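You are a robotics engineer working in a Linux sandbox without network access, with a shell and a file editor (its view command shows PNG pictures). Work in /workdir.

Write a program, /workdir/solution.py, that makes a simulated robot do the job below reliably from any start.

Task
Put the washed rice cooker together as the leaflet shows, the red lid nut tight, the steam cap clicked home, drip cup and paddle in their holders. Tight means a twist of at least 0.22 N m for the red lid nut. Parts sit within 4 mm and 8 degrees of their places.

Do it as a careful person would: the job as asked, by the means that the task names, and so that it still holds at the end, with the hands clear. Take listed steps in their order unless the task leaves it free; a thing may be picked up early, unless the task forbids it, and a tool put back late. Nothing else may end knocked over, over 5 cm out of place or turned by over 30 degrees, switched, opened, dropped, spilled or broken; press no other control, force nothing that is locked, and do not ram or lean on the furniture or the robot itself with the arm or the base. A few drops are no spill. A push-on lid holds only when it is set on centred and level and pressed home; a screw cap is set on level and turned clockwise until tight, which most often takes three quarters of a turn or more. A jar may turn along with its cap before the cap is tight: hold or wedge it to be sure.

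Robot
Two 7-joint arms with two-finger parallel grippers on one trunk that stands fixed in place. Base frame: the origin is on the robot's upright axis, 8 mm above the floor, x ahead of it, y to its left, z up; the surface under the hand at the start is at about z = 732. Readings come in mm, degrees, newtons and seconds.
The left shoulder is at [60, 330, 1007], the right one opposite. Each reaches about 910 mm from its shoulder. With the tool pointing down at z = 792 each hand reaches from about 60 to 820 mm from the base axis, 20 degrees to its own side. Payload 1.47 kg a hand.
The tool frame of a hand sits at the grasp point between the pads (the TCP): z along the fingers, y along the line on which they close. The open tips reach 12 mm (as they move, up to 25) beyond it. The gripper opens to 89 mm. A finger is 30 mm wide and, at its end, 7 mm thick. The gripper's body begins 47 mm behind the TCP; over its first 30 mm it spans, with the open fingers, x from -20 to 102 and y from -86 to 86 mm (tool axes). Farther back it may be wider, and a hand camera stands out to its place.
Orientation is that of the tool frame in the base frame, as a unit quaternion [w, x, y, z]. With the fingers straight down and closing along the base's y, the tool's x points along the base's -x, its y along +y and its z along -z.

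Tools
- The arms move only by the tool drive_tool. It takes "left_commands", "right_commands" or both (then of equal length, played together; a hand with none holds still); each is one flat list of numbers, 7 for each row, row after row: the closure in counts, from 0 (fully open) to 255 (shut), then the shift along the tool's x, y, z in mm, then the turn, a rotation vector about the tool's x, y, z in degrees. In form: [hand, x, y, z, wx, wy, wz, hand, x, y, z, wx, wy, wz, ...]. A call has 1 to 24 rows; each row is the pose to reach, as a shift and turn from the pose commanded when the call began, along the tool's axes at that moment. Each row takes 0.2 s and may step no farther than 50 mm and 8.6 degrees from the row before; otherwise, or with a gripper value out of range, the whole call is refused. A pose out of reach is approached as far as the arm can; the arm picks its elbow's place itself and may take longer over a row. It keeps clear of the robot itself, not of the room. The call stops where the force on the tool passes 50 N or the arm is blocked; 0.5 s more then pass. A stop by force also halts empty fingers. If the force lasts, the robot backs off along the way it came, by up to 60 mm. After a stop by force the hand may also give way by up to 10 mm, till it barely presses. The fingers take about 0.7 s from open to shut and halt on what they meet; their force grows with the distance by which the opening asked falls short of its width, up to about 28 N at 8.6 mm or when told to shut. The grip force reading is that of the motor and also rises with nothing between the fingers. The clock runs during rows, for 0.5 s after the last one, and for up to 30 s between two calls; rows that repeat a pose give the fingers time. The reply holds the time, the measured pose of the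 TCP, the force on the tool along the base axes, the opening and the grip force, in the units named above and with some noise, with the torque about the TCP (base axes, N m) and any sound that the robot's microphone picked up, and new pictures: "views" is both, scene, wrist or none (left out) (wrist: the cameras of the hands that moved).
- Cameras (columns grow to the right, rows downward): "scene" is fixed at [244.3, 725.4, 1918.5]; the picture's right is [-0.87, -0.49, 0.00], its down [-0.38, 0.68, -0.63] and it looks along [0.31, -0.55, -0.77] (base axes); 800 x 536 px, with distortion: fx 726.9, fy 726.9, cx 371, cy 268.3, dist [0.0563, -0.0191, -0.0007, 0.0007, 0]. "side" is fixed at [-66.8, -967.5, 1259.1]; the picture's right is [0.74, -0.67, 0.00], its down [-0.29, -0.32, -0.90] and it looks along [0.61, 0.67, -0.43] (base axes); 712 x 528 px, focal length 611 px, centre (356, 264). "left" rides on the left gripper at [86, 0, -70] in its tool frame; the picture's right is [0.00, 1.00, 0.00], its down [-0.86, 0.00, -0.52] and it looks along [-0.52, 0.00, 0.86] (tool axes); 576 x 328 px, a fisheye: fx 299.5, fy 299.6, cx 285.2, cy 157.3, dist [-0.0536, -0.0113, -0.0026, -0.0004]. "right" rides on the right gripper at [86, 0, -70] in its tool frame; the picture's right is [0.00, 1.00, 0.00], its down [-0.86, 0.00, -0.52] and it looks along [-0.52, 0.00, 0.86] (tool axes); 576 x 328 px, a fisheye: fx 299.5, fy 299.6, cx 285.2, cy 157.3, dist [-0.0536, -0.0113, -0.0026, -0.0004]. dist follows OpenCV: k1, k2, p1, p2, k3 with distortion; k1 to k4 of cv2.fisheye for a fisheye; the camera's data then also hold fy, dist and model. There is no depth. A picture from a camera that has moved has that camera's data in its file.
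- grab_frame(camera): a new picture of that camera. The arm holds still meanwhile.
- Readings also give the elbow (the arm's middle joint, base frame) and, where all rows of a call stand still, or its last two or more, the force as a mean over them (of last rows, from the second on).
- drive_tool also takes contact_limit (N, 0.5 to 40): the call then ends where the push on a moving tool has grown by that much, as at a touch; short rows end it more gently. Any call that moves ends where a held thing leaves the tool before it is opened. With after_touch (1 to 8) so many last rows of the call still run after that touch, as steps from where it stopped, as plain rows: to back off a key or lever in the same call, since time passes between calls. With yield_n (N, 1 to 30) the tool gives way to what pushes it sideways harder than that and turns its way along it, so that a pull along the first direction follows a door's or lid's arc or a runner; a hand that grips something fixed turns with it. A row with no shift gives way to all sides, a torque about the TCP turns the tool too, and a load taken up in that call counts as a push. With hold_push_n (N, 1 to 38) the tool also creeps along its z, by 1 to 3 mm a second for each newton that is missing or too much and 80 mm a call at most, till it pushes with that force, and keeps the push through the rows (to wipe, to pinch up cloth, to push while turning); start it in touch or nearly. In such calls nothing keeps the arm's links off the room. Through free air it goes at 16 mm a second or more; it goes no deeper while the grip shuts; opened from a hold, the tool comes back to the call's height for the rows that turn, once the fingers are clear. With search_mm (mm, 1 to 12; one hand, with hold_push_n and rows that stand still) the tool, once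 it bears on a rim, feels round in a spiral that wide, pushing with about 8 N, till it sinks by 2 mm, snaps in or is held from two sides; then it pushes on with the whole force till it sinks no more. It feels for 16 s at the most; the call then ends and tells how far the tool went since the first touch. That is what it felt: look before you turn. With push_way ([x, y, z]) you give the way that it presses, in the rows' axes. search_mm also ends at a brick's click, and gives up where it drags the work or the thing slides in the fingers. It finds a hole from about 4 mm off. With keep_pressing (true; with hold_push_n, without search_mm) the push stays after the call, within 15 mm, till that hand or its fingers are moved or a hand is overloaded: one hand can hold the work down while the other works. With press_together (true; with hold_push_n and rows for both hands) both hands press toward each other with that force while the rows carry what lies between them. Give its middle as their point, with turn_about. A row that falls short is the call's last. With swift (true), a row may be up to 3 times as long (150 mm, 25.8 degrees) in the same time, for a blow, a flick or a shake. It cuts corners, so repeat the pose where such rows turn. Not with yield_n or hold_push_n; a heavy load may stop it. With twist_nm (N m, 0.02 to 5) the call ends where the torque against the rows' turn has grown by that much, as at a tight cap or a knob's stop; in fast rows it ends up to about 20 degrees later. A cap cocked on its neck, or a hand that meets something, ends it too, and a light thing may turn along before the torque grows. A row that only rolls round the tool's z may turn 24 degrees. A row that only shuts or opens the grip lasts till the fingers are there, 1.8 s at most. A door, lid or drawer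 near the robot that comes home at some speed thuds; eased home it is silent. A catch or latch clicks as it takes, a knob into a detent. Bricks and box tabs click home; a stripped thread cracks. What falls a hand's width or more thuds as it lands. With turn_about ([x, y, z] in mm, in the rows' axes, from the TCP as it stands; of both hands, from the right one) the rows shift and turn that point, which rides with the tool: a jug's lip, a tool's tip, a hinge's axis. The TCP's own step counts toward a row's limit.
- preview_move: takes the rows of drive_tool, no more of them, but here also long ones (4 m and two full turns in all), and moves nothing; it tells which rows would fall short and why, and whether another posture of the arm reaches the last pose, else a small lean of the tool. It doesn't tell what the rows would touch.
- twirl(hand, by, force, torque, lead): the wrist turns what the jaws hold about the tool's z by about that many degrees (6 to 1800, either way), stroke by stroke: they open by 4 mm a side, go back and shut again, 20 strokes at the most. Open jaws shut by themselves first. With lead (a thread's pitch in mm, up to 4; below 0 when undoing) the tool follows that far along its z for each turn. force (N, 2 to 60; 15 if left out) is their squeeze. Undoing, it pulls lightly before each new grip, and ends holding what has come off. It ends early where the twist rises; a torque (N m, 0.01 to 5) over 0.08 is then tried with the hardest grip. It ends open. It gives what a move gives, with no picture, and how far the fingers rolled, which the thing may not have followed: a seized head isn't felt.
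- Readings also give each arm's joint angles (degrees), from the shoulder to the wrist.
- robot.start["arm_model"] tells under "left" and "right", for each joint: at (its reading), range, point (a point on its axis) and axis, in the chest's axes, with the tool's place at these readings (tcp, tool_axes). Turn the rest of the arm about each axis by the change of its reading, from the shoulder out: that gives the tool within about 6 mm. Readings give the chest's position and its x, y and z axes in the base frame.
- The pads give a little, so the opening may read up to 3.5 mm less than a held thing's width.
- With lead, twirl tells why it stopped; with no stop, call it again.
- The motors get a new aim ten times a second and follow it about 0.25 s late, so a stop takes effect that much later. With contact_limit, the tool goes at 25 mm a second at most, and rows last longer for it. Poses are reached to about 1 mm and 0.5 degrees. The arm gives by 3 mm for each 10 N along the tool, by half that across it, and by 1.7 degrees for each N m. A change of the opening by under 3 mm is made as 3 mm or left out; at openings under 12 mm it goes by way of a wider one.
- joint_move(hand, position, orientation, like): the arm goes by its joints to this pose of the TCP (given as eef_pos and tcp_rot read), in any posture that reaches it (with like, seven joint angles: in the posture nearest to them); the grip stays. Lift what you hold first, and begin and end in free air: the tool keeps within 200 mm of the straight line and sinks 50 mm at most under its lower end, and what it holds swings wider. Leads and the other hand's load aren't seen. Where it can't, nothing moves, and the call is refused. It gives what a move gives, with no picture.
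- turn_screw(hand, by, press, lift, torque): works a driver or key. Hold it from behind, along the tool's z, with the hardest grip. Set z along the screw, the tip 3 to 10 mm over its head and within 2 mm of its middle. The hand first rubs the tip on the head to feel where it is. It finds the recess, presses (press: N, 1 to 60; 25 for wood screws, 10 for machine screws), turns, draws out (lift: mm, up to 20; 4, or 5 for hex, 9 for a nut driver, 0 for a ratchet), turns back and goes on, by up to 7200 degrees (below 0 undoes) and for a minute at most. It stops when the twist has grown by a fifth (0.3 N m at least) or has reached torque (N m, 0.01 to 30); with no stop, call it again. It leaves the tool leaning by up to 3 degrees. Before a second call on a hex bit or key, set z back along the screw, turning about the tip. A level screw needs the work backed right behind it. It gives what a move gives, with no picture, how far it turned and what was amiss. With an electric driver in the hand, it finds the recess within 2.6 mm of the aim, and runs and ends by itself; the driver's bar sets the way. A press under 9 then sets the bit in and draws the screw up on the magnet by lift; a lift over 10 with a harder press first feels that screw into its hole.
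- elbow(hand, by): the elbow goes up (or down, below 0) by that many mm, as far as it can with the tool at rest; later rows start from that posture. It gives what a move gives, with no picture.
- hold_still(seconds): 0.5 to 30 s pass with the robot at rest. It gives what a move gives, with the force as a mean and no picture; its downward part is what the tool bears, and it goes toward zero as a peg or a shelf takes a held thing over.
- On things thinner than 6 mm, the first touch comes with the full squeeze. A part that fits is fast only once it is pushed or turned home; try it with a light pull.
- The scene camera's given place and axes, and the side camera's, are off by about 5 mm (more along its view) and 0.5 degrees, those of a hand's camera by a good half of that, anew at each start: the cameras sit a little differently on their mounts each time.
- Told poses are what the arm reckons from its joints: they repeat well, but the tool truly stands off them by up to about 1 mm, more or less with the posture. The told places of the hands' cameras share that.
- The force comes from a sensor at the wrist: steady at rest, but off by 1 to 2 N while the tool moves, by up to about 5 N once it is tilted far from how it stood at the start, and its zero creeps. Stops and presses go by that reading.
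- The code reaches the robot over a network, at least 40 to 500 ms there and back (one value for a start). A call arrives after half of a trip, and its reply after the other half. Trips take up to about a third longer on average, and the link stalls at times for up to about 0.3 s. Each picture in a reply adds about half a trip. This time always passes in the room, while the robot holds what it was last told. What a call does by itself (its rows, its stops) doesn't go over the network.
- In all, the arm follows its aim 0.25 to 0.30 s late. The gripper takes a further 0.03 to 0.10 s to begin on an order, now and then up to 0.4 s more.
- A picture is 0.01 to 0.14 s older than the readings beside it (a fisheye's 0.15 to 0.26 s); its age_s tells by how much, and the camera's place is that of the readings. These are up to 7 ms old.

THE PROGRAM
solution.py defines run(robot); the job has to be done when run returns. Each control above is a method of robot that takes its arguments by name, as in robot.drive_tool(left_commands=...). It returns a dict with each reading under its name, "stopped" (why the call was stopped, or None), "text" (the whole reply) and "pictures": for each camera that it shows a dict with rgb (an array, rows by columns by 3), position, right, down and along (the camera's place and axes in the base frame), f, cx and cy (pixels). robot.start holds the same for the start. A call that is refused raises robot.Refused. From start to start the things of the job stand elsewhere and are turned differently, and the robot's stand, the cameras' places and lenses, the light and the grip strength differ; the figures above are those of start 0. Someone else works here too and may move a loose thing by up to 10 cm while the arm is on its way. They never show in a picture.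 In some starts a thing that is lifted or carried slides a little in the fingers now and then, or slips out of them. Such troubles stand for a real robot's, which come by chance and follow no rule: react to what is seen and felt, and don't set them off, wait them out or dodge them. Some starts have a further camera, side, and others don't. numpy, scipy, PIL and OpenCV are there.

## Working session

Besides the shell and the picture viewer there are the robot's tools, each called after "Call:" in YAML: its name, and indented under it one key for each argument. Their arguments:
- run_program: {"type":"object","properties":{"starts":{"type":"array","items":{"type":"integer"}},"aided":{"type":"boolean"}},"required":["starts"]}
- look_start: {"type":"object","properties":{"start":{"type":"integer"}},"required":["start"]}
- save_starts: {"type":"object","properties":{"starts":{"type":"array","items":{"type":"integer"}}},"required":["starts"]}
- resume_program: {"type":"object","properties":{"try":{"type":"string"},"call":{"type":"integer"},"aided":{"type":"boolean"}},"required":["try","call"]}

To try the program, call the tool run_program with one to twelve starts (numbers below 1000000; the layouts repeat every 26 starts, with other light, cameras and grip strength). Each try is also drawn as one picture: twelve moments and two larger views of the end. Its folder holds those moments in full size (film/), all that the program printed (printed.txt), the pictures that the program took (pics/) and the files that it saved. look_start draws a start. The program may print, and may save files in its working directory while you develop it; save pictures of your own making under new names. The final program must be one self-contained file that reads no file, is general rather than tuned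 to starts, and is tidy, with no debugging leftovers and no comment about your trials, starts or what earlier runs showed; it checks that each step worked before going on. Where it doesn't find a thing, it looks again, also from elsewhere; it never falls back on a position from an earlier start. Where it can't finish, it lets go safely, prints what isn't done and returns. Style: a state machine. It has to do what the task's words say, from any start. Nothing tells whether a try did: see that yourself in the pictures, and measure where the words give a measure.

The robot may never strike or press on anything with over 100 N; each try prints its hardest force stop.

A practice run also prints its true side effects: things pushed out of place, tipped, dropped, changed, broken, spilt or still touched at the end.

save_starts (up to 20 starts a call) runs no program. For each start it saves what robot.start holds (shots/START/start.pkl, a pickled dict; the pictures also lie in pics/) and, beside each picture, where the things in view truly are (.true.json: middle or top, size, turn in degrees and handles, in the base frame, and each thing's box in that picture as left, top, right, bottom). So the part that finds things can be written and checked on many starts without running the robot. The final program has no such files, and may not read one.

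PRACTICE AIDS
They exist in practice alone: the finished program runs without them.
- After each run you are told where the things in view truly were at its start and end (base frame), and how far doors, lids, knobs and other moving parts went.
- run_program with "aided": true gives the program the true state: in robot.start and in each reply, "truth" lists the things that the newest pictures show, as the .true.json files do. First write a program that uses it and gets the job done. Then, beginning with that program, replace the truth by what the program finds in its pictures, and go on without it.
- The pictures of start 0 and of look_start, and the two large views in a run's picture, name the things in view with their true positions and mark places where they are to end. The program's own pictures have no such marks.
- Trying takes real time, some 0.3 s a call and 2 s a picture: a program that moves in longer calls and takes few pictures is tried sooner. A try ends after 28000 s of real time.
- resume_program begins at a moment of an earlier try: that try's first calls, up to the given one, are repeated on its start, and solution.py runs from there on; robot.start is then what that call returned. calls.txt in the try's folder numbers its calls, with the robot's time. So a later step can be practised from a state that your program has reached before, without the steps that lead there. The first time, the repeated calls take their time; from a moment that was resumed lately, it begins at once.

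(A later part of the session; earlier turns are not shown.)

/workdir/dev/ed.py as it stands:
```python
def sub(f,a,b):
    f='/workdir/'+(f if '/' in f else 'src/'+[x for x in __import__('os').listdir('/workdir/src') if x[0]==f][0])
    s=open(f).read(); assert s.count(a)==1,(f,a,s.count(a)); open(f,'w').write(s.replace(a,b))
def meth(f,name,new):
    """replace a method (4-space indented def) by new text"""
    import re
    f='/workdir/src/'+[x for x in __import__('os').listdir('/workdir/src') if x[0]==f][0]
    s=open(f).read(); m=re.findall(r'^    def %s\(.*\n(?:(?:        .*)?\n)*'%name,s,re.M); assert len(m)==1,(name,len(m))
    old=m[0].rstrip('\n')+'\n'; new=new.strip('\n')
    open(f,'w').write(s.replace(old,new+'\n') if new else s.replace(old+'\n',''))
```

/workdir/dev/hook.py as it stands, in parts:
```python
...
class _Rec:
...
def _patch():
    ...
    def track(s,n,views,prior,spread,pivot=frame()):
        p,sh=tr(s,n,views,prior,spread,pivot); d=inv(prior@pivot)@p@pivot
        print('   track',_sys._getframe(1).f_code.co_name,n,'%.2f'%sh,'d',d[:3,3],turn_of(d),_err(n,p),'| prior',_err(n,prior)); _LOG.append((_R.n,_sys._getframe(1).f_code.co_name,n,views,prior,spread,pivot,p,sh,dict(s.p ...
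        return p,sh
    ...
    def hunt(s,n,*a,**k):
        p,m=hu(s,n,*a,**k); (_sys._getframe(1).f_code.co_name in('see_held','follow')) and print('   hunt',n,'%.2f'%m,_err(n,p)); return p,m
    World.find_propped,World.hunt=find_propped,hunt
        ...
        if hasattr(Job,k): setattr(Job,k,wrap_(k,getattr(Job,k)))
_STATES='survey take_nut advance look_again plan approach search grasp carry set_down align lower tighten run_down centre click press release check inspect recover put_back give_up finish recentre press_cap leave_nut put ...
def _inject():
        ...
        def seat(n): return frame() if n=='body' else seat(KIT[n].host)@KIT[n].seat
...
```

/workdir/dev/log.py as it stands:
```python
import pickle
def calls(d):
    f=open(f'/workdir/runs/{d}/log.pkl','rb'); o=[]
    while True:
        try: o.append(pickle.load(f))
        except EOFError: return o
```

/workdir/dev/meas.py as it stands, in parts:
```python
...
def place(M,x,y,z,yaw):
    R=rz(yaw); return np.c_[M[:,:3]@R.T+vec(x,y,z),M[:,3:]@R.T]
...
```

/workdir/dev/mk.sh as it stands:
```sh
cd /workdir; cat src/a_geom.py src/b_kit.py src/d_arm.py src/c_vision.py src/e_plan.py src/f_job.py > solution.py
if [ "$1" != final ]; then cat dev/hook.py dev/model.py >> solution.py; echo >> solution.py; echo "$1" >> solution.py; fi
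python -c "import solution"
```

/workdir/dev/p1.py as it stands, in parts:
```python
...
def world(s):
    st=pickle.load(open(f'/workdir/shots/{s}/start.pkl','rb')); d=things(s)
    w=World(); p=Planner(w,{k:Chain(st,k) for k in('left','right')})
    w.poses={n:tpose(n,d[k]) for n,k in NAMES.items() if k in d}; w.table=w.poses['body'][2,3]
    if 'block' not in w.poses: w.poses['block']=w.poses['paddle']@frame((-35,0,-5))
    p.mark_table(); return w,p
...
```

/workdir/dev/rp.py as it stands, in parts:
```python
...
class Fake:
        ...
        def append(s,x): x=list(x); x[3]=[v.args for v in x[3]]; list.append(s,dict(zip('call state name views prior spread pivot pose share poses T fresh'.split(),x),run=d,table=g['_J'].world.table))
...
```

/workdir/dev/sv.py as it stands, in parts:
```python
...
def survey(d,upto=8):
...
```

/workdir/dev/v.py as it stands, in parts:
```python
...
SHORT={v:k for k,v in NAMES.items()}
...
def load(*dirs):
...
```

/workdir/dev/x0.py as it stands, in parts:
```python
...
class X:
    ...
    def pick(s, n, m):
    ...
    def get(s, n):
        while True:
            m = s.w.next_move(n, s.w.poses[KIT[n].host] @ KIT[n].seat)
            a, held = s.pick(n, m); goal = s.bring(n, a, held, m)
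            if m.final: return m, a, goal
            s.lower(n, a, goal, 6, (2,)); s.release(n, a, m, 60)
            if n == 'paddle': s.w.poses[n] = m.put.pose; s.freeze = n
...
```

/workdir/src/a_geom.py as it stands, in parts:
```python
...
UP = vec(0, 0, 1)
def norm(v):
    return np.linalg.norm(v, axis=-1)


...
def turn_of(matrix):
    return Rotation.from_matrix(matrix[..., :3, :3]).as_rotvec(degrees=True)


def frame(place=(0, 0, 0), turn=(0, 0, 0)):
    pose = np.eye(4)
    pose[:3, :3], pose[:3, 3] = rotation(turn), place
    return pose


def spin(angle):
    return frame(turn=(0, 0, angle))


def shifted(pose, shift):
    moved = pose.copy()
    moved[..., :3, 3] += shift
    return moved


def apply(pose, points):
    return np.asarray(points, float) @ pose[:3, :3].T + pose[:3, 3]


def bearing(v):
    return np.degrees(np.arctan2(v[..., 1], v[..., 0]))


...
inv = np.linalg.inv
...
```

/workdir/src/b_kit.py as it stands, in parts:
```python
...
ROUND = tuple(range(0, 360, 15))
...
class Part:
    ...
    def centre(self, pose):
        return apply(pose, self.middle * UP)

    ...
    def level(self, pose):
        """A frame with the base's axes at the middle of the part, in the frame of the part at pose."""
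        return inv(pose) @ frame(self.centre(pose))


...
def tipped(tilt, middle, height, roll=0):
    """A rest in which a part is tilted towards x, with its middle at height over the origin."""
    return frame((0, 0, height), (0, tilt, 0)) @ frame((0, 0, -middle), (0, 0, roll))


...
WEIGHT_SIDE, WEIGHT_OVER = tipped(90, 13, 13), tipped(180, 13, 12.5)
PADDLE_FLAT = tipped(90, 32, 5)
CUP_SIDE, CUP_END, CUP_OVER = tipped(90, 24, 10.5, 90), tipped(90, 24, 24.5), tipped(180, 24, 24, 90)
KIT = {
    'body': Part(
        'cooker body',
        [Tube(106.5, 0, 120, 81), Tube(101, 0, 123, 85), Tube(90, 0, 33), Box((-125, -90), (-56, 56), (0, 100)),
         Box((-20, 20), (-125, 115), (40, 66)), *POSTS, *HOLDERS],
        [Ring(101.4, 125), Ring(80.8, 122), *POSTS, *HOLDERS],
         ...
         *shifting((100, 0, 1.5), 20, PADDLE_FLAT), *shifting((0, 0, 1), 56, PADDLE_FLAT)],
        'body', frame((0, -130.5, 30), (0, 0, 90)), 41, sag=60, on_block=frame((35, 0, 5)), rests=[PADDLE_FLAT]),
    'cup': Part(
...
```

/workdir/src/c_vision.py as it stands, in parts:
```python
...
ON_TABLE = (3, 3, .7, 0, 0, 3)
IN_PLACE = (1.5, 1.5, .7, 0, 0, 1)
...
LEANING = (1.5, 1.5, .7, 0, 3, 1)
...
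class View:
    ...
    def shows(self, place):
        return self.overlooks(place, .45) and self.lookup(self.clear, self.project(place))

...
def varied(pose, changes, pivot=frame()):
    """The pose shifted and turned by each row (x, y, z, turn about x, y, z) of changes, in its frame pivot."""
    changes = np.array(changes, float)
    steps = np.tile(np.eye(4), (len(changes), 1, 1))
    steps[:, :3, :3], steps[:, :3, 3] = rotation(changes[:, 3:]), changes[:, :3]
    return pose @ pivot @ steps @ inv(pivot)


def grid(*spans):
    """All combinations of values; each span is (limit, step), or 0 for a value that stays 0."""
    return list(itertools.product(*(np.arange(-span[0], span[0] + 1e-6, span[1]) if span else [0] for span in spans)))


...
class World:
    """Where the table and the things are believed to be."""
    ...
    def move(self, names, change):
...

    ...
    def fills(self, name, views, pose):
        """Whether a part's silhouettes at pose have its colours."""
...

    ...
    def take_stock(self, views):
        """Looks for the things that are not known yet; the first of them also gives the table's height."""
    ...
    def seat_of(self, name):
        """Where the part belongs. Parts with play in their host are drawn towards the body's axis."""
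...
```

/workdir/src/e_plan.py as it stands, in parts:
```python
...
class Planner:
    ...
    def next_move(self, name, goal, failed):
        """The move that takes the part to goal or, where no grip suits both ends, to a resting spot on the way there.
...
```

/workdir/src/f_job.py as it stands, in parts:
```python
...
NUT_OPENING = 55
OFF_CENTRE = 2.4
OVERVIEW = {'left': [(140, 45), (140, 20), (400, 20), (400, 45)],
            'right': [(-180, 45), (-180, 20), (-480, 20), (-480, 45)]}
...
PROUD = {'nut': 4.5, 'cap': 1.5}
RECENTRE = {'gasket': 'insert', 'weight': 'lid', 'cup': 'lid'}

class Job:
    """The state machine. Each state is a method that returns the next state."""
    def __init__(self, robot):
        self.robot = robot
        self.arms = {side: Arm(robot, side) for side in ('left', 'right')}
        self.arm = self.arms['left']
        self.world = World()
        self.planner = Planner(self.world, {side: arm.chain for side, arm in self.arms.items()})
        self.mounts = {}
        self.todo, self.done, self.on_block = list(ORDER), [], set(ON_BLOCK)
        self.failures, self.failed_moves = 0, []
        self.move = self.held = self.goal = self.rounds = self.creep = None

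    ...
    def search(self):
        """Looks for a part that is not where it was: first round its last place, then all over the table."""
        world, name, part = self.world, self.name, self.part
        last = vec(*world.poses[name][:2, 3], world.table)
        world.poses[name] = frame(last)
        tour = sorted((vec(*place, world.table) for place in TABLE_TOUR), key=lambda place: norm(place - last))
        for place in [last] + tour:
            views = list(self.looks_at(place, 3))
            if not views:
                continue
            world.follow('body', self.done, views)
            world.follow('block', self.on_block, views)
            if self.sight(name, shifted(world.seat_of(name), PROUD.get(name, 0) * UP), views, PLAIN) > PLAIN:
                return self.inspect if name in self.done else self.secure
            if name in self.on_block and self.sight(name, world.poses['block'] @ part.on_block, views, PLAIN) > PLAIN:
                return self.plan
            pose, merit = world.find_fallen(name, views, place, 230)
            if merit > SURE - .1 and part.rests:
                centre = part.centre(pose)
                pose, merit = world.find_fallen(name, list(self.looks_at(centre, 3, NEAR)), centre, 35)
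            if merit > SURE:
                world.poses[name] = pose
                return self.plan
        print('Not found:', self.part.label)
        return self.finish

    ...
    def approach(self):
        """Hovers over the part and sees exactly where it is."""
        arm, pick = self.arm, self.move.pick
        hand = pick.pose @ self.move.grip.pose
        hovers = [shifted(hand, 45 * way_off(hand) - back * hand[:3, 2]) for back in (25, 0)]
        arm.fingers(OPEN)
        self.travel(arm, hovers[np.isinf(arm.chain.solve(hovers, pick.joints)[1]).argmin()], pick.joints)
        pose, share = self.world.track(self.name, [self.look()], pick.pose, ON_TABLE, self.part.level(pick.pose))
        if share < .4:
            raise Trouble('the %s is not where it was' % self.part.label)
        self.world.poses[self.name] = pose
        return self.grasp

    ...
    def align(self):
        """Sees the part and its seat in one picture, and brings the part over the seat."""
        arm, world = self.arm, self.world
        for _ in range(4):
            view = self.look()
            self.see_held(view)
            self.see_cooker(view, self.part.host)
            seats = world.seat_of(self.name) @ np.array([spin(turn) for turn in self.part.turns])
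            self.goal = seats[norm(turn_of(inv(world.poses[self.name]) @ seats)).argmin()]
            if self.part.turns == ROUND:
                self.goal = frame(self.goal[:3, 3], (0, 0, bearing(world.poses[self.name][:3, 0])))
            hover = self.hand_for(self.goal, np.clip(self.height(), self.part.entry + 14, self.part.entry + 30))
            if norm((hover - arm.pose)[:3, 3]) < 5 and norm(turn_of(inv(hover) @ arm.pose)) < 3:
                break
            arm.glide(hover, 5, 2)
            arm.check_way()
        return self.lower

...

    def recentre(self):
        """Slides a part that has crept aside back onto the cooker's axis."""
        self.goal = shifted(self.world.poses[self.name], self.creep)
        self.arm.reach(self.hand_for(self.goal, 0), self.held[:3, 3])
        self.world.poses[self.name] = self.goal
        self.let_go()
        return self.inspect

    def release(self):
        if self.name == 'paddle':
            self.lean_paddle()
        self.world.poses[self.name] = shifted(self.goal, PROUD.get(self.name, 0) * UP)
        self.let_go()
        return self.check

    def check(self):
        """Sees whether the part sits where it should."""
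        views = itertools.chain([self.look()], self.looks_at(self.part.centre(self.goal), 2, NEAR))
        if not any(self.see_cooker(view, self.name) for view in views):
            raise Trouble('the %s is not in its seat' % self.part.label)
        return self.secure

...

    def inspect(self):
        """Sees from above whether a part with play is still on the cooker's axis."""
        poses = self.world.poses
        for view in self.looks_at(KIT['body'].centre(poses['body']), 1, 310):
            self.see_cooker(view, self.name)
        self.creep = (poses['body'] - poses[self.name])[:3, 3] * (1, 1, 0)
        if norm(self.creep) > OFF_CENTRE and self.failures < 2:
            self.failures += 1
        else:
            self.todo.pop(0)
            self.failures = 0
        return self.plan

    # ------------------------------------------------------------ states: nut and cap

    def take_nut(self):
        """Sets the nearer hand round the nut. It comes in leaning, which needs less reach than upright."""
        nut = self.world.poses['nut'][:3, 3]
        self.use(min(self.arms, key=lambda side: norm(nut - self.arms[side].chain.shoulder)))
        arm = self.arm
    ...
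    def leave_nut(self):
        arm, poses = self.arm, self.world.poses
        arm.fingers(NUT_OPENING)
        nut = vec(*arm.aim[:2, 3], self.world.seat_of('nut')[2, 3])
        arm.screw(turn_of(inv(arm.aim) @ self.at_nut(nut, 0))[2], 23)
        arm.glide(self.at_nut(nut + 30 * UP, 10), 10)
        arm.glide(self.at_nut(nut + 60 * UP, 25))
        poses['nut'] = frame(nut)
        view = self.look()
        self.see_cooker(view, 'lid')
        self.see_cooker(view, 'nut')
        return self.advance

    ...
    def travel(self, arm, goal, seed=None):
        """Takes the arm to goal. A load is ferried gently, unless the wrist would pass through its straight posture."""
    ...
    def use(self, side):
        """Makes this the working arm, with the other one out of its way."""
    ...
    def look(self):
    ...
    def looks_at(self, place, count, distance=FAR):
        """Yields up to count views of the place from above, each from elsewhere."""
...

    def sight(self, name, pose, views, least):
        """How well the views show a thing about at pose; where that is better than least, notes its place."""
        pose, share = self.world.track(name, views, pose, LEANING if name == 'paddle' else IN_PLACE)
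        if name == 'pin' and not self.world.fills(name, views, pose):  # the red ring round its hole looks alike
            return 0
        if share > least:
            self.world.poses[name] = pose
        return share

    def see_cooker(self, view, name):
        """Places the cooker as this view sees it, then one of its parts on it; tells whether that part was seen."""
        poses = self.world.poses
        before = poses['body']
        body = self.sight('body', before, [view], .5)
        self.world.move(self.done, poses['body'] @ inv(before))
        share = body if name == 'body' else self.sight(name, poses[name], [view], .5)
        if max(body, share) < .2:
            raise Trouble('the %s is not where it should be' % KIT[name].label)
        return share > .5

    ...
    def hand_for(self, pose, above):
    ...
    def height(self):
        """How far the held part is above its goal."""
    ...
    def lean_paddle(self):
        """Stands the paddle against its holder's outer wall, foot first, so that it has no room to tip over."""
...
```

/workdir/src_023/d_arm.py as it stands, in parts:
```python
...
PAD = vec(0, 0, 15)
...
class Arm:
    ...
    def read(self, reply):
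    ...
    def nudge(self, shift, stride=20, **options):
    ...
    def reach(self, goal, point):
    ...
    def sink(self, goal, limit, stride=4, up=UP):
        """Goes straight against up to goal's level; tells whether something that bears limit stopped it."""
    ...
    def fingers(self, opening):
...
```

View /workdir/start0/pics/000_scene.png

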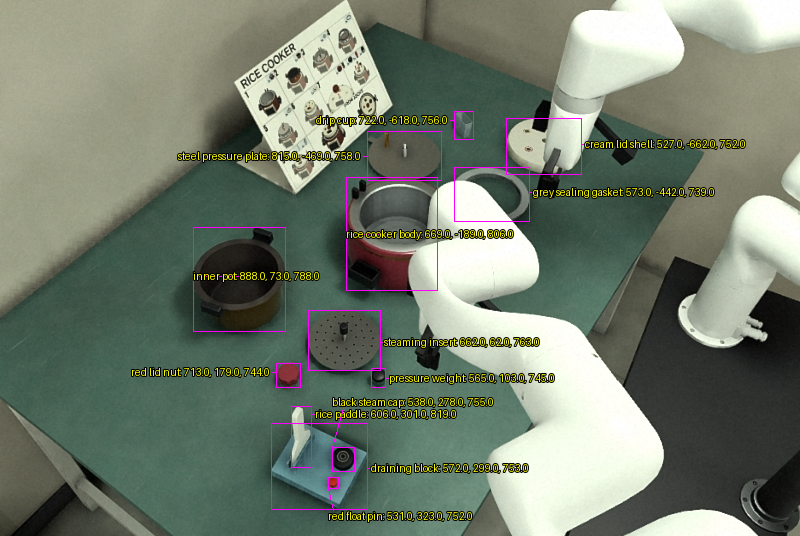

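```bash
cd /workdir; sed -n 1,3p runs/026_start11/calls.txt; tail -2 runs/026_start11/calls.txt; grep -n "== plan \['paddle" runs/022_start*/printed.txt; grep "== plan \['cup" runs/022_start*/printed.txt
cat > dev/x7.py <<'E'
_PRE=True; _ONLY=['paddle']
def _x(s):
    w=s.world; s.use('right'); arm=s.arm; B=w.poses['body'].copy()
    w.poses['paddle']=w.seat_of('paddle'); s.move=s.planner.next_move('paddle',w.seat_of('paddle'),[]); s.use(s.move.side); arm=s.arm
    grip=s.move.grip; seat=s.move.pick.pose; hand=seat@grip.pose; w.poses['paddle']=seat
    arm.fingers(grip.opening); s.travel(arm,shifted(hand,48*UP),s.move.pick.joints)
    sg=-np.sign(seat[:3,0]@B[:3,1]); out=[]
    for f,d,how in _TRIALS+[(0,0,0)]:
        v=s.look(); s.see_cooker(v,'body'); seat=w.seat_of('paddle')@spin(0 if w.seat_of('paddle')[:3,0]@seat[:3,0]>0 else 180)
        p,sh=w.hunt('paddle',[v],varied(seat,grid(0,0,0,0,(6,3),0)),LEANING,frame(),4); rel=inv(seat)@p; t=_R.T['paddle']
        out.append('  -> foot %s tilt %.1f sh %.2f | true mid %s tilt %d\n'%(rel[:3,3]*sg,turn_of(rel)[1]*sg,sh,(apply(inv(B),t['centre'])-(0,-130.5,112.5))*(1,-1,1),t['tilt'])+str((f,d,how)))
        if not how: break
        arm.reach(p@grip.pose,PAD); arm.fingers(0); s.held=inv(arm.pose)@p; goal=seat@frame((f*sg,0,0),(0,d*sg,0))
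        arm.nudge(3*UP); arm.reach(s.hand_for(goal,3),s.held[:3,3]); f0=arm.force
        arm.sink(s.hand_for(goal,-6),3,1.2)
        if how=='ease': arm.nudge(.8*UP)
        rel=inv(seat)@arm.pose@s.held; out.append(' at release foot %s tilt %.1f F %s'%(rel[:3,3]*sg,turn_of(rel)[1]*sg,arm.force-f0))
        arm.fingers(grip.opening); s.held=None; arm.nudge(48*UP,10)
    print('\n'*3+' '*2500+''.join(out)); raise SystemExit
Job.plan=_x; _STATES.remove('plan')
E
bash dev/mk.sh "$(cat dev/x7.py)
_TRIALS=[(0,0,'plain'),(0,0,'ease'),(1,0,'ease'),(1.5,.5,'ease'),(1.5,.5,'plain'),(2,.5,'ease'),(1.5,1,'ease'),(-1.5,-.5,'ease'),(-2,-.5,'plain')]"
```

```text
1 4.5 s joint_move
2 5.6 s hold_still
3 5.6 s grab_frame
707 1233.0 s joint_move
708 1233.1 s grab_frame
runs/022_start0/printed.txt:488:== plan ['paddle'] call 380 t 640 cpu 26
runs/022_start10/printed.txt:459:== plan ['paddle'] call 355 t 637 cpu 25
runs/022_start10/printed.txt:486:== plan ['paddle'] call 377 t 690 cpu 27
runs/022_start11/printed.txt:471:== plan ['paddle'] call 366 t 545 cpu 19
runs/022_start3/printed.txt:602:== plan ['paddle'] call 490 t 815 cpu 21
runs/022_start5/printed.txt:540:== plan ['paddle'] call 430 t 660 cpu 29
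runs/022_start5/printed.txt:565:== plan ['paddle'] call 450 t 703 cpu 30
runs/022_start6/printed.txt:850:== plan ['paddle'] call 711 t 1044 cpu 31
runs/022_start6/printed.txt:878:== plan ['paddle'] call 734 t 1093 cpu 32
runs/022_start7/printed.txt:471:== plan ['paddle'] call 364 t 564 cpu 28
runs/022_start7/printed.txt:496:== plan ['paddle'] call 384 t 602 cpu 29
runs/022_start8/printed.txt:613:== plan ['paddle'] call 493 t 857 cpu 27
runs/022_start8/printed.txt:638:== plan ['paddle'] call 513 t 904 cpu 28
runs/022_start0/printed.txt:== plan ['cup'] call 423 t 715 cpu 27
runs/022_start10/printed.txt:== plan ['cup'] call 437 t 791 cpu 27
runs/022_start10/printed.txt:== plan ['cup'] call 454 t 832 cpu 29
runs/022_start11/printed.txt:== plan ['cup'] call 410 t 617 cpu 20
runs/022_start11/printed.txt:== plan ['cup'] call 431 t 667 cpu 22
runs/022_start5/printed.txt:== plan ['cup'] call 489 t 769 cpu 31
runs/022_start5/printed.txt:== plan ['cup'] call 512 t 815 cpu 33
runs/022_start6/printed.txt:== plan ['cup'] call 774 t 1163 cpu 33
runs/022_start6/printed.txt:== plan ['cup'] call 792 t 1208 cpu 35
runs/022_start7/printed.txt:== plan ['cup'] call 618 t 830 cpu 31
runs/022_start8/printed.txt:== plan ['cup'] call 614 t 1051 cpu 29
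runs/022_start8/printed.txt:== plan ['cup'] call 641 t 1105 cpu 31
```

Call:
resume_program:
  try: "022_start11"
  call: 410
  aided: true

```text
start 11: the program ran to its end; ended at 798 s after 171 calls; force stops 0; side effects: none; picture: runs/027_start11/film.png
truly, at the start (base frame, mm): rice cooker body middle [675.0, -224.0, 816.0], turned -98.0 degrees; inner pot middle [840.0, 33.0, 798.0], turned -100.0 degrees; steaming insert middle [632.0, 19.0, 773.0], turned -101.0 degrees; grey sealing gasket middle [589.0, -477.0, 749.0], turned -106.0 degrees; steel pressure plate middle [798.0, -519.0, 768.0], turned -102.0 degrees; cream lid shell middle [549.0, -689.0, 762.0], turned -107.0 degrees; pressure weight middle [679.0, 127.0, 755.0], turned -97.0 degrees; red float pin middle [575.0, 287.0, 762.0], turned -75.0 degrees; drip cup middle [775.0, -652.0, 766.0], turned -71.0 degrees; rice paddle middle [652.0, 281.0, 829.0], turned -75.0 degrees; red lid nut middle [513.0, 125.0, 754.0], turned -64.0 degrees; black steam cap middle [591.0, 245.0, 765.0], turned -75.0 degrees; draining block middle [620.0, 273.0, 763.0], turned -75.0 degrees
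truly, at the end (base frame, mm): rice cooker body middle [675.0, -224.0, 816.0], turned -98.0 degrees; inner pot middle [684.0, -227.0, 833.0], turned -98.0 degrees; grey sealing gasket middle [683.0, -227.0, 872.0], turned -84.0 degrees; steel pressure plate middle [692.0, -228.0, 899.0], turned -99.0 degrees; cream lid shell middle [683.0, -227.0, 902.0], turned -98.0 degrees; pressure weight middle [733.0, -235.0, 923.0], turned -120.0 degrees; red float pin middle [702.0, -177.0, 901.0], turned -113.0 degrees; drip cup middle [775.0, -652.0, 766.0], turned -71.0 degrees; rice paddle middle [664.0, -363.0, 854.0], turned -8.0 degrees; red lid nut middle [683.0, -227.0, 918.0], turned -111.0 degrees; black steam cap middle [687.0, -280.0, 907.0], turned -174.0 degrees; leaflet middle [1036.0, -492.0, 866.0], turned -101.0 degrees; draining block middle [620.0, 273.0, 763.0], turned -75.0 degrees
                                                                                                                                                                                                                                                                                                                                                                                                                                                                                                                                                                                                                                                                                                                                                                                                                                                                                                                                                                                                                                                              ->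 foot [0.  1.1 0.2] tilt 0.2 sh 0.72 | true mid [ 0.8  5.  -0.5] tilt 5
(0, 0, 'plain') at release foot [-0.3  0.   0.2] tilt 0.2 F [ 0.4 -0.2  0.7]  -> foot [-0.1  0.2  0.1] tilt 1.8 sh 0.75 | true mid [-0.2  5.2 -0.5] tilt 6
(0, 0, 'ease') at release foot [ 0.3  0.2 -0.6] tilt -0.1 F [ 0.3 -0.1 -0.2]  -> foot [-1.3  0.5  0. ] tilt 1.8 sh 0.88 | true mid [-0.2  5.2 -0.5] tilt 5
(1, 0, 'ease') at release foot [ 0.5 -0.3  0. ] tilt 0.3 F [ 0.9  0.3 -1.4]  -> foot [1.6 0.5 0.1] tilt -0.2 sh 0.74 | true mid [-0.2  5.2 -0.5] tilt 5
(1.5, 0.5, 'ease') at release foot [ 1.5 -0.3 -0.9] tilt 0.7 F [ 0.5  0.  -0.1]  -> foot [0.1 0.2 0.1] tilt 1.8 sh 0.70 | true mid [-0.2  5.2 -0.5] tilt 6
(1.5, 0.5, 'plain') at release foot [1.5 0.1 0.5] tilt 0.5 F [-1.   0.   0.3]  -> foot [ 1.  -0.4  0.1] tilt 4.1 sh 0.75 | true mid [-0.2  5.2 -0.5] tilt 5
(2, 0.5, 'ease') at release foot [ 1.7  0.4 -0.6] tilt 0.7 F [0.4 0.1 0.5]  -> foot [ 0.4  0.9 -0.1] tilt 4.2 sh 0.80 | true mid [ 0.9  6.  -0.5] tilt 6
(1.5, 1, 'ease') at release foot [ 1.5  0.3 -0.8] tilt 0.9 F [-0.1  0.  -0.2]  -> foot [0.2 0.8 0.2] tilt 0.4 sh 0.63 | true mid [ 0.7  4.1 -0.5] tilt 4
(-1.5, -0.5, 'ease') at release foot [-1.2 -0.1 -0.1] tilt -0.7 F [ 0.2  0.1 -0.1]  -> foot [-0.6  0.5 -0.2] tilt 4.6 sh 0.80 | true mid [-0.   6.2 -0.5] tilt 6
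(-2, -0.5, 'plain') at release foot [-2.5 -0.3 -0.4] tilt -0.5 F [0.3 0.  0. ]  -> foot [0.6 0.5 0.2] tilt 0.9 sh 0.70 | true mid [-0.   6.2 -0.5] tilt 6
(0, 0, 0)
```

```bash
cd /workdir; python - <<'E'
import sys; sys.path.insert(0,'dev')
from ed import *
sub('dev/x7.py',"        arm.reach(p@grip.pose,PAD)","""        m=-(apply(inv(B),t['centre'])[1]+130.5); a=t['tilt']*np.sign(m); p=seat@frame((np.clip(m-1.44*a,-2.5,2.5)*sg,rel[1,3],0),(0,a*sg,0))
        arm.reach(p@grip.pose,PAD)""")
sub('dev/x7.py',"arm.fingers(grip.opening); s.held=None;","""_R.grab_frame(camera=arm.side); out.append(' held %d'%_R.T['paddle']['tilt']); arm.fingers(grip.opening); s.held=None; _R.grab_frame(camera=arm.side); out.append(' open %d'%_R.T['paddle']['tilt']);""")
sub('dev/x7.py',"' '*2500","' '*1200")
E
bash dev/mk.sh "$(cat dev/x7.py)
_TRIALS=[(0,0,'plain'),(0,0,'ease'),(1,0,'ease'),(1.5,.5,'ease'),(1.5,.5,'plain'),(2,.5,'ease'),(1.5,1,'ease'),(-1.5,-.5,'ease'),(-2,-.5,'plain')]"
```

```text
(no output)
```

Call:
resume_program:
  try: "022_start11"
  call: 410
  aided: true

```text
start 11: the program ran to its end; ended at 795 s after 187 calls; force stops 0; side effects: none; picture: runs/028_start11/film.png
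truly, at the start (base frame, mm): rice cooker body middle [675.0, -224.0, 816.0], turned -98.0 degrees; inner pot middle [840.0, 33.0, 798.0], turned -100.0 degrees; steaming insert middle [632.0, 19.0, 773.0], turned -101.0 degrees; grey sealing gasket middle [589.0, -477.0, 749.0], turned -106.0 degrees; steel pressure plate middle [798.0, -519.0, 768.0], turned -102.0 degrees; cream lid shell middle [549.0, -689.0, 762.0], turned -107.0 degrees; pressure weight middle [679.0, 127.0, 755.0], turned -97.0 degrees; red float pin middle [575.0, 287.0, 762.0], turned -75.0 degrees; drip cup middle [775.0, -652.0, 766.0], turned -71.0 degrees; rice paddle middle [652.0, 281.0, 829.0], turned -75.0 degrees; red lid nut middle [513.0, 125.0, 754.0], turned -64.0 degrees; black steam cap middle [591.0, 245.0, 765.0], turned -75.0 degrees; draining block middle [620.0, 273.0, 763.0], turned -75.0 degrees
truly, at the end (base frame, mm): rice cooker body middle [675.0, -224.0, 816.0], turned -98.0 degrees; inner pot middle [684.0, -227.0, 833.0], turned -98.0 degrees; grey sealing gasket middle [683.0, -227.0, 872.0], turned -84.0 degrees; steel pressure plate middle [692.0, -228.0, 899.0], turned -99.0 degrees; cream lid shell middle [683.0, -227.0, 902.0], turned -98.0 degrees; pressure weight middle [733.0, -235.0, 923.0], turned -120.0 degrees; red float pin middle [702.0, -177.0, 901.0], turned -113.0 degrees; drip cup middle [775.0, -652.0, 766.0], turned -71.0 degrees; rice paddle middle [664.0, -362.0, 854.0], turned -8.0 degrees; red lid nut middle [683.0, -227.0, 918.0], turned -111.0 degrees; black steam cap middle [687.0, -280.0, 907.0], turned -174.0 degrees; leaflet middle [1036.0, -492.0, 866.0], turned -101.0 degrees; draining block middle [620.0, 273.0, 763.0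], turned -75.0 degrees
                                                                                                                                                                                                                                                                                                                                                                                                                                                                                                                                                                                                                                                                                                                                                                                                                                                                                                                  -> foot [-0.   1.4  0. ] tilt 1.6 sh 0.78 | true mid [ 0.8  5.  -0.5] tilt 5
(0, 0, 'plain') at release foot [ 0.  -0.3 -0.1] tilt -0.1 F [-0.3  0.1  0.3] held 0 open 2  -> foot [ 0.5 -0.2  0. ] tilt -1.0 sh 0.72 | true mid [-0.5  3.2 -0.5] tilt 2
(0, 0, 'ease') at release foot [ 0.4 -0.5 -0.3] tilt 0.1 F [ 0.1 -0.1  0.1] held 0 open 2  -> foot [1.2 0.4 0.1] tilt -1.8 sh 0.82 | true mid [ 0.4  2.1 -0.5] tilt 2
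(1, 0, 'ease') at release foot [ 0.8 -0.3 -1.1] tilt 0.0 F [ 0.   0.5 -0.5] held 0 open 0  -> foot [-3.  -0.8  0.1] tilt 1.5 sh 0.68 | true mid [-0.7  1.2 -0.5] tilt 0
(1.5, 0.5, 'ease') at release foot [ 1.2 -0.7 -0.1] tilt 0.6 F [-0.9 -0.2  1.4] held 1 open 1  -> foot [-1.2 -0.4 -0.1] tilt 0.3 sh 0.82 | true mid [-0.6  2.2 -0.5] tilt 1
(1.5, 0.5, 'plain') at release foot [ 0.9 -0.5  0.2] tilt 0.6 F [0.5 0.2 0.8] held 1 open 1  -> foot [-0.8  0.2  0. ] tilt 0.1 sh 0.76 | true mid [ 0.4  2.1 -0.5] tilt 1
(2, 0.5, 'ease') at release foot [ 2.6  0.4 -0.5] tilt 0.3 F [-0.2 -4.4 -0.1] held 1 open 2  -> foot [0.9 0.5 0.1] tilt -1.7 sh 0.79 | true mid [ 0.5  3.1 -0.5] tilt 2
(1.5, 1, 'ease') at release foot [ 0.9 -0.3 -0.2] tilt 1.0 F [-0.4 -0.7  0.1] held 1 open 1  -> foot [-3.2 -0.3  0. ] tilt 1.9 sh 0.67 | true mid [ 0.4  2.1 -0.5] tilt 1
(-1.5, -0.5, 'ease') at release foot [-1.9 -0.2 -0.9] tilt -0.5 F [-0.2 -0.1  0.3] held 1 open 5  -> foot [0.4 1.1 0.1] tilt 0.3 sh 0.72 | true mid [ 0.8  5.  -0.5] tilt 5
(-2, -0.5, 'plain') at release foot [-2.3 -0.  -0. ] tilt -0.5 F [-0.4  0.   0.6] held 1 open 6  -> foot [ 0.1 -0.5 -0.1] tilt 4.4 sh 0.78 | true mid [-0.2  5.2 -0.5] tilt 6
(0, 0, 0)
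```

```bash
cd /workdir/dev; head -12 d3.py; sed -n 1,25p sv.py; cat > d4.py <<'E'
from sv import *
from log import calls
for d in sys.argv[1:]:
    d=d.split('/')[-1]; V,P=survey(d)[:2]; w=World(); w.take_stock(V)
    T={SHORT[t['name']]:t for t in pickle.load(open(f'/workdir/runs/{d}/log.pkl','rb'))[2]['truth'] if t['name'] in SHORT}
    p0=w.poses['paddle']; vs=[v for v in V if v.shows(apply(p0,80*UP))]
    p,sh=w.hunt('paddle',vs,varied(p0,grid(0,0,0,0,(6,2),0)),LEANING,frame(),4); rel=inv(p0)@p
    print(d,len(vs),'sh %.2f'%sh,'foot',rel[:3,3],'tilt %.1f'%turn_of(rel)[1],'true',T['paddle']['tilt'],'mid',apply(inv(p0),T['paddle']['centre']),'err',apply(inv(p),T['paddle']['centre'])[:2])
E
```

```text
"""survey detector over saved surveys"""
from sv import *
for d in sys.argv[1:]:
    d=d.split('/')[-1]; V=load(d)[:8] if d[:3]=='016' else survey(d); P={}
    for v in V: P.update(v.P)
    w=World(); M={}; f=World.find
    def find(s,n,*a,**k):
        r=f(s,n,*a,**k); M[n]=r[1]; return r
    w.find=lambda *a,**k: find(w,*a,**k); t=time.time()
    w.take_stock(V); o=[]
    for n in KIT:
        if n not in w.poses: o.append('%s MISSING %.2f'%(n,M.get(n,0)))
from v import *
from log import calls
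def survey(d,upto=8):
    C=calls(d); R=[]; last=C[0][2]
    for k,kw,r in C[1:]:
        if k=='grab_frame' and kw['camera'] in('left','right'):
            s=kw['camera']; R.append((s,r['pictures'][s],hand_of(last,s),last[s+'_width'],r.get('truth',[])))
            if len(R)==upto: break
        elif isinstance(r,dict): last=r
    M={s:camera_mount([(p,h) for ss,p,h,w,t in R[:8] if ss==s])[0] for s in('left','right')}; V=[]
    for i,(s,p,h,w,t) in enumerate(R):
        v=View(p,h,w,M[s]); v.rgb=p['rgb']; v.name=d.replace('_start',':')+' v%d'%i; v.T={SHORT[x['name']]:x for x in t if x['name'] in SHORT}; v.P={n:tpose(n,x) for n,x in v.T.items()}; V.append(v)
    return V
if __name__=='__main__':
    V=survey(sys.argv[1]); n=sys.argv[2]; P=[v.P[n] for v in V if n in v.P][0]; tiles=[]
    for v in V:
        if v.overlooks(P[:3,3]):
            print(v.name,likeness([v],KIT[n].blobs,P[None,:3,3]))
            b=KIT[n].blobs[0]; tiles.append(zoom(v,apply(P,np.r_[Ring(b.inner,b.z).edges(),Ring(b.outer,b.z).edges()][:,:3]),300))
    print(likeness(V,KIT[n].blobs,P[None,:3,3])); tile(tiles,len(tiles))
```

```bash
cd /workdir/dev; sed -i 's/V,P=survey(d)\[:2\]/V=survey(d)/' d4.py; python d4.py ../runs/022_*
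```

```text
022_start0 5 sh 0.64 foot [ 0.28 -0.09  0.15] tilt -1.5 true 1 mid [-2.79 -0.31 82.1 ] err [-0.98 -0.24]
022_start1 5 sh 0.73 foot [ 4.06 -1.04 -0.36] tilt -2.5 true 1 mid [-1.26 -1.15 82.7 ] err [-1.69 -0.09]
022_start10 5 sh 0.71 foot [ 4.2  -0.71  0.21] tilt -2.4 true 1 mid [-1.67 -1.8  83.24] err [-2.34 -1.06]
022_start11 5 sh 0.70 foot [ 3.99 -0.46 -0.49] tilt -2.3 true 1 mid [ 0.29 -1.03 81.73] err [-0.43 -0.56]
022_start12 4 sh 0.82 foot [ 2.49 -0.68 -0.22] tilt -1.9 true 1 mid [-1.63 -1.38 82.3 ] err [-1.33 -0.69]
022_start3 5 sh 0.79 foot [ 3.13 -0.54 -0.51] tilt -2.3 true 1 mid [-0.77 -1.69 82.16] err [-0.58 -1.13]
022_start4 5 sh 0.68 foot [ 0.11 -1.33  0.05] tilt -1.7 true 1 mid [-3.88 -0.42 82.02] err [-1.59  0.91]
022_start5 5 sh 0.69 foot [ 3.33  0.08 -0.46] tilt -2.5 true 1 mid [-1.97  0.04 82.73] err [-1.65 -0.05]
022_start6 4 sh 0.72 foot [ 2.41 -0.67  0.21] tilt -2.1 true 1 mid [-2.16  0.89 82.68] err [-1.47  1.59]
022_start7 5 sh 0.68 foot [ 3.28 -0.84 -0.07] tilt -2.7 true 1 mid [-3.16 -2.19 82.78] err [-2.46 -1.36]
022_start8 5 sh 0.76 foot [ 4.23 -0.29 -0.55] tilt -2.5 true 1 mid [ 0.18  0.13 82.5 ] err [-0.42  0.44]
022_start9 4 sh 0.86 foot [ 1.88 -1.05 -0.31] tilt -2.1 true 1 mid [-2.7  -1.65 82.71] err [-1.53 -0.52]
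```

```bash
cd /workdir/dev; grep -h "track approach paddle\|find paddle" ../runs/022_*/printed.txt ../runs/026*/printed.txt | cut -c1-200 | head -14; python - <<'E'
from ed import *
sub('b',"on_block=frame((35, 0, 5)), rests=[PADDLE_FLAT]),","on_block=frame((35, 0, 5), (0, -1.1, 0)),\n        rests=[PADDLE_FLAT]),")
sub('b',"PADDLE_FLAT = tipped(90, 32, 5)","PADDLE_FLAT = tipped(88.2, 32, 3.5)")
E
grep -n "PADDLE_FLAT" ../src/b_kit.py; python - <<'E'
from ft import *
from log import calls
for d in('022_start7','022_start10','026_start11'):
  s=set()
  for k,kw,r in calls(d):
    if isinstance(r,dict):
        T={SHORT[t['name']]:t for t in r.get('truth',[]) if t['name'] in SHORT}
        if 'body' in T: z=T['body']['foot_top_z'][0]
        if 'paddle' in T and T['paddle']['tilt']>80: t=T['paddle']; s.add((t['tilt'],t['centre'][2]-z,t['foot_top_z'][0]-z,t['foot_top_z'][1]-z))
  print(d,s)
E
```

```text
   track approach paddle 0.62 d [ 0.1 -1.   0.1] [-0.  -0.   0.1] err [ 2.9 -0.6  0.5] yaw -0.4 tilt 0.0/1 | prior err [2.8 0.4 0.4] yaw -0.5 tilt 0.0/1
   track approach paddle 0.69 d [ 4.4 -1.8 -0. ] [-0.  -0.   0.2] err [ 5.9  0.2 -0.8] yaw 0.4 tilt 0.0/1 | prior err [ 1.5  1.9 -0.8] yaw 0.2 tilt 0.0/1
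   track approach paddle 0.81 d [-1.8  1.2  0.7] [-0.   0.   0.1] err [-0.6 -0.  -0.2] yaw -0.7 tilt 90.0/88 | prior err [ 1.1 -1.1 -0.8] yaw 0.0 tilt 90.0/88
   track approach paddle 0.59 d [ 1.1 -0.8 -0.1] [-0.  -0.   0.3] err [0.6 0.1 0.6] yaw 0.1 tilt 0.0/1 | prior err [-0.5  0.9  0.7] yaw -0.2 tilt 0.0/1
   find paddle 0.15 err [ -0.9  20.5 -82.6] yaw 21.2 tilt 90.0/1
   find paddle 0.00 -
   find paddle 0.20 err [-387.6    8.8  -82.8] yaw -48.1 tilt 90.0/1
   find paddle 0.13 err [  53.3 -392.4  -82.6] yaw 40.5 tilt 90.0/1
   find paddle 0.17 err [-387.3    9.   -82.8] yaw 28.1 tilt 90.0/1
   find paddle 0.17 err [  8.9 552.4 -82.9] yaw -32.1 tilt 90.0/1
   find paddle 0.23 err [-382.6   22.5  -82.8] yaw -42.1 tilt 90.0/1
   find paddle 0.22 err [ 363.5 -588.9  -82.5] yaw 42.9 tilt 90.0/1
   find paddle 0.00 -
   find paddle 0.21 err [ 287.5 -638.6  -83.5] yaw -72.6 tilt 90.0/1
109:PADDLE_FLAT = tipped(88.2, 32, 3.5)
206:         Hold((93, 0, 1.5), 20, (180,), (25, 35, 45, 55), touch=1.5, rest=PADDLE_FLAT),
207:         *shifting((100, 0, 1.5), 20, PADDLE_FLAT), *shifting((0, 0, 1), 56, PADDLE_FLAT)],
209:        rests=[PADDLE_FLAT]),
022_start7 {(89, 6.0, 0.0, 13.0), (89, 11.0, 5.0, 18.0), (88, 7.0, -2.0, 15.0), (88, 5.0, -2.0, 13.0), (84, 51.0, 37.0, 65.0), (89, 23.0, 17.0, 30.0)}
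022_start10 {(88, 56.0, 49.0, 63.0), (89, 14.0, 7.0, 21.0), (88, 256.0, 249.0, 263.0), (89, 9.0, 2.0, 16.0), (89, 166.0, 159.0, 172.0), (89, 26.0, 20.0, 33.0), (88, 6.0, -2.0, 13.0)}
026_start11 {(88, 256.0, 249.0, 263.0), (88, 5.0, -2.0, 12.0), (85, 38.0, 3.0, 73.0), (88, 56.0, 49.0, 63.0)}
```

```bash
cd /workdir/dev; python - <<'E'
from ed import *
sub('b',"tipped(88.2, 32, 3.5)","tipped(88.2, 32, 3.8)")
sub('f',"""        pose, share = self.world.track(self.name, [self.look()], pick.pose, ON_TABLE, self.part.level(pick.pose))
""","""        spread = IN_PLACE if self.name in (*self.on_block, *self.done) else ON_TABLE
        pose, share = self.world.track(self.name, [self.look()], pick.pose, spread, self.part.level(pick.pose))
""")
sub('f',"""            self.see_cooker(view, self.part.host)
            seats = world.seat_of(self.name) @ np.array([spin(turn) for turn in self.part.turns])
            self.goal = seats[norm(turn_of(inv(world.poses[self.name]) @ seats)).argmin()]
            if self.part.turns == ROUND:
                self.goal = frame(self.goal[:3, 3], (0, 0, bearing(world.poses[self.name][:3, 0])))
""","""            self.see_cooker([view], self.part.host)
            self.goal = self.world.nearest_seat(self.name)
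""")
sub('f',"""        arm, world = self.arm, self.world
        for _ in range(4):""","""        arm = self.arm
        for _ in range(4):""")
open('/workdir/src/c_vision.py','a').write('')
s=open('/workdir/src/c_vision.py').read().rstrip('\n')
open('/workdir/src/c_vision.py','w').write(s+'''

    def nearest_seat(self, name):
        """Of the ways in which the part fits its seat, the one that takes the least turning."""
        part, pose, seat = KIT[name], self.poses[name], self.seat_of(name)
        if part.turns == ROUND:
            return frame(seat[:3, 3], (0, 0, bearing(pose[:3, 0])))
        return min((seat @ spin(turn) for turn in part.turns), key=lambda turned: norm(turn_of(inv(pose) @ turned)))


''')
meth('f','recentre','''
    def recentre(self):
        """Slides a part that has crept or tipped aside back to the middle of its seat."""
        self.goal = self.correction @ self.world.poses[self.name]
        self.arm.reach(self.hand_for(self.goal, 0), self.held[:3, 3])
        self.release()
        return self.inspect
''')
sub('f',"if not any(self.see_cooker(view, self.name) for view in views):","if not any(self.see_cooker([view], self.name) for view in views):")
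meth('f','inspect','''
    def inspect(self):
        """Sees whether a part with play has stayed near enough to the middle of its seat."""
        poses, part = self.world.poses, self.part
        if self.name == 'paddle':
            self.see_cooker(list(self.looks_at(apply(poses['paddle'], 70 * UP), 3, 280)), 'paddle')
            pose, wanted, allowed = poses['paddle'], self.world.nearest_seat('paddle'), PADDLE_OFF_CENTRE
        else:
            self.see_cooker(list(self.looks_at(KIT['body'].centre(poses['body']), 1, 310)), self.name)
            pose, allowed = poses[self.name], OFF_CENTRE
            wanted = shifted(pose, (poses['body'] - pose)[:3, 3] * (1, 1, 0))
        self.correction = wanted @ inv(pose)
        if norm(apply(wanted - pose, part.hull[:, 2].max() / 2 * UP)[:2]) > allowed and self.failures < 3:
            self.failures += 1
        else:
            self.todo.pop(0)
            self.failures = 0
        return self.plan
''')
sub('f',"OFF_CENTRE = 2.4\n","OFF_CENTRE, PADDLE_OFF_CENTRE = 2.4, 3.2\n")
sub('f',"RECENTRE = {'gasket': 'insert', 'weight': 'lid', 'cup': 'lid'}","RECENTRE = {'gasket': 'insert', 'weight': 'lid', 'paddle': 'paddle', 'cup': 'lid'}")
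sub('f',"self.rounds = self.creep = None","self.rounds = self.correction = None")
sub('f',"""        self.see_cooker(view, 'lid')
        self.see_cooker(view, 'nut')""","""        self.see_cooker([view], 'lid')
        self.see_cooker([view], 'nut')""")
meth('f','sight','''
    def sight(self, name, pose, views, least):
        """How well the views show a thing about at pose; where that is better than least, notes its place."""
        if not views:
            return 0
        if name == 'paddle':
            pose, share = self.world.hunt(name, views, varied(pose, grid(0, 0, 0, 0, (8, 2), 0)), LEANING, frame(), 5)
        else:
            pose, share = self.world.track(name, views, pose, IN_PLACE)
        if name == 'pin' and not self.world.fills(name, views, pose):  # the red ring round its hole looks alike
            return 0
        if share > least:
            self.world.poses[name] = pose
        return share
''')
sub('f',"""            if not views:
                continue
""","")
sub('f',"def see_cooker(self, view, name):","def see_cooker(self, views, name):")
sub('f',"as this view sees it","as the views see it")
sub('f',"self.sight('body', before, [view], .5)","self.sight('body', before, views, .5)")
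sub('f',"self.sight(name, poses[name], [view], .5)","self.sight(name, poses[name], views, .5)")
meth('f','lean_paddle','''
    def poise_paddle(self):
        """Opening fingers tip the paddle towards the hand, so it is stood close to the holder's wall on that side."""
        towards = -np.sign(self.arm.pose[:3, 2] @ self.goal[:3, 0])
        self.goal = self.goal @ frame((1.3 * towards, 0, 0), (0, .5 * towards, 0))
        self.arm.reach(self.hand_for(self.goal, self.height() + .5), self.held[:3, 3])
''')
sub('f',"self.lean_paddle()","self.poise_paddle()")
sub('dev/hook.py',"in('see_held','follow')","in('see_held','follow','sight')")
E
grep -n "sight(" ../src/f_job.py | cut -c1-150
bash mk.sh "_PRE=True; _ONLY=['paddle','cup']"
```

```text
92:            if self.sight(name, shifted(world.seat_of(name), PROUD.get(name, 0) * UP), views, PLAIN) > PLAIN:
94:            if name in self.on_block and self.sight(name, world.poses['block'] @ part.on_block, views, PLAIN) > PLAIN:
401:    def sight(self, name, pose, views, least):
419:        body = self.sight('body', before, views, .5)
421:        share = body if name == 'body' else self.sight(name, poses[name], views, .5)
```

Call:
resume_program:
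  try: "022_start10"
  call: 355
  aided: true

```text
start 10: the program ran to its end; ended at 1057 s after 267 calls; force stops 0; side effects: none; picture: runs/029_start10/film.png
truly, at the start (base frame, mm): rice cooker body middle [685.0, -122.0, 823.0], turned -92.0 degrees; inner pot middle [866.0, 193.0, 804.0], turned -104.0 degrees; steaming insert middle [559.0, 131.0, 779.0], turned -98.0 degrees; grey sealing gasket middle [643.0, -378.0, 755.0], turned -89.0 degrees; steel pressure plate middle [864.0, -371.0, 775.0], turned -90.0 degrees; cream lid shell middle [629.0, -623.0, 768.0], turned -119.0 degrees; pressure weight middle [648.0, 250.0, 762.0], turned -63.0 degrees; red float pin middle [562.0, 362.0, 768.0], turned -85.0 degrees; drip cup middle [870.0, -505.0, 772.0], turned -96.0 degrees; rice paddle middle [637.0, 344.0, 836.0], turned -85.0 degrees; red lid nut middle [584.0, 245.0, 760.0], turned -90.0 degrees; black steam cap middle [571.0, 318.0, 771.0], turned -85.0 degrees
truly, at the end (base frame, mm): rice cooker body middle [685.0, -122.0, 823.0], turned -92.0 degrees; inner pot middle [694.0, -124.0, 839.0], turned -92.0 degrees; steaming insert middle [694.0, -124.0, 818.0], turned -115.0 degrees; grey sealing gasket middle [694.0, -125.0, 878.0], turned -46.0 degrees; steel pressure plate middle [704.0, -126.0, 906.0], turned -92.0 degrees; cream lid shell middle [694.0, -125.0, 908.0], turned -92.0 degrees; pressure weight middle [747.0, -127.0, 930.0], turned -95.0 degrees; red float pin middle [708.0, -73.0, 907.0], turned -123.0 degrees; drip cup middle [700.0, 3.0, 822.0], turned -93.0 degrees; rice paddle middle [688.0, -259.0, 861.0], turned -2.0 degrees; red lid nut middle [695.0, -125.0, 924.0],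 turned -131.0 degrees; black steam cap middle [704.0, -177.0, 913.0], turned -138.0 degrees; draining block middle [604.0, 341.0, 769.0], turned -85.0 degrees
--------------------------------------------------------------------------------------------------------------------------------------------------------------------------------------------------------------------------------------------------------------------------------------------------------------------------------------------------------------------------------------------------------------------------------------------------------------------------------------------------------------------------------------------------------------------------------------------------------------------------------------------------------------------------------------------------------------------------------------------------------------------------------------------------------------------------------------------------------------------------------------------------------------------------------------------------------------------------------------------------------------------------------------------------------------------------------------------------------------------------------------------------------------------------------------------------------------------------------------------------------------------------------------------------------------------------------------------------------------------------------------------------------------------------------------------------------------------------------------------------------------------------------------------------------------------------------------------------------------------------------------------------------------------------------------------------------------------------------------------------------------------------------------------------------------------------------------------------------------------------------------------------------------------------------------------------------------------------------------------------------------------------------------------------------------------------------------------------------------------------------------------------------------------------------------------------------------------------------------------------------------------------------------------------------------------------------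-------------------------------------------------------------------------------------------------------------------------------------------------------------------------------------------------------------------------------------------------------------------
```

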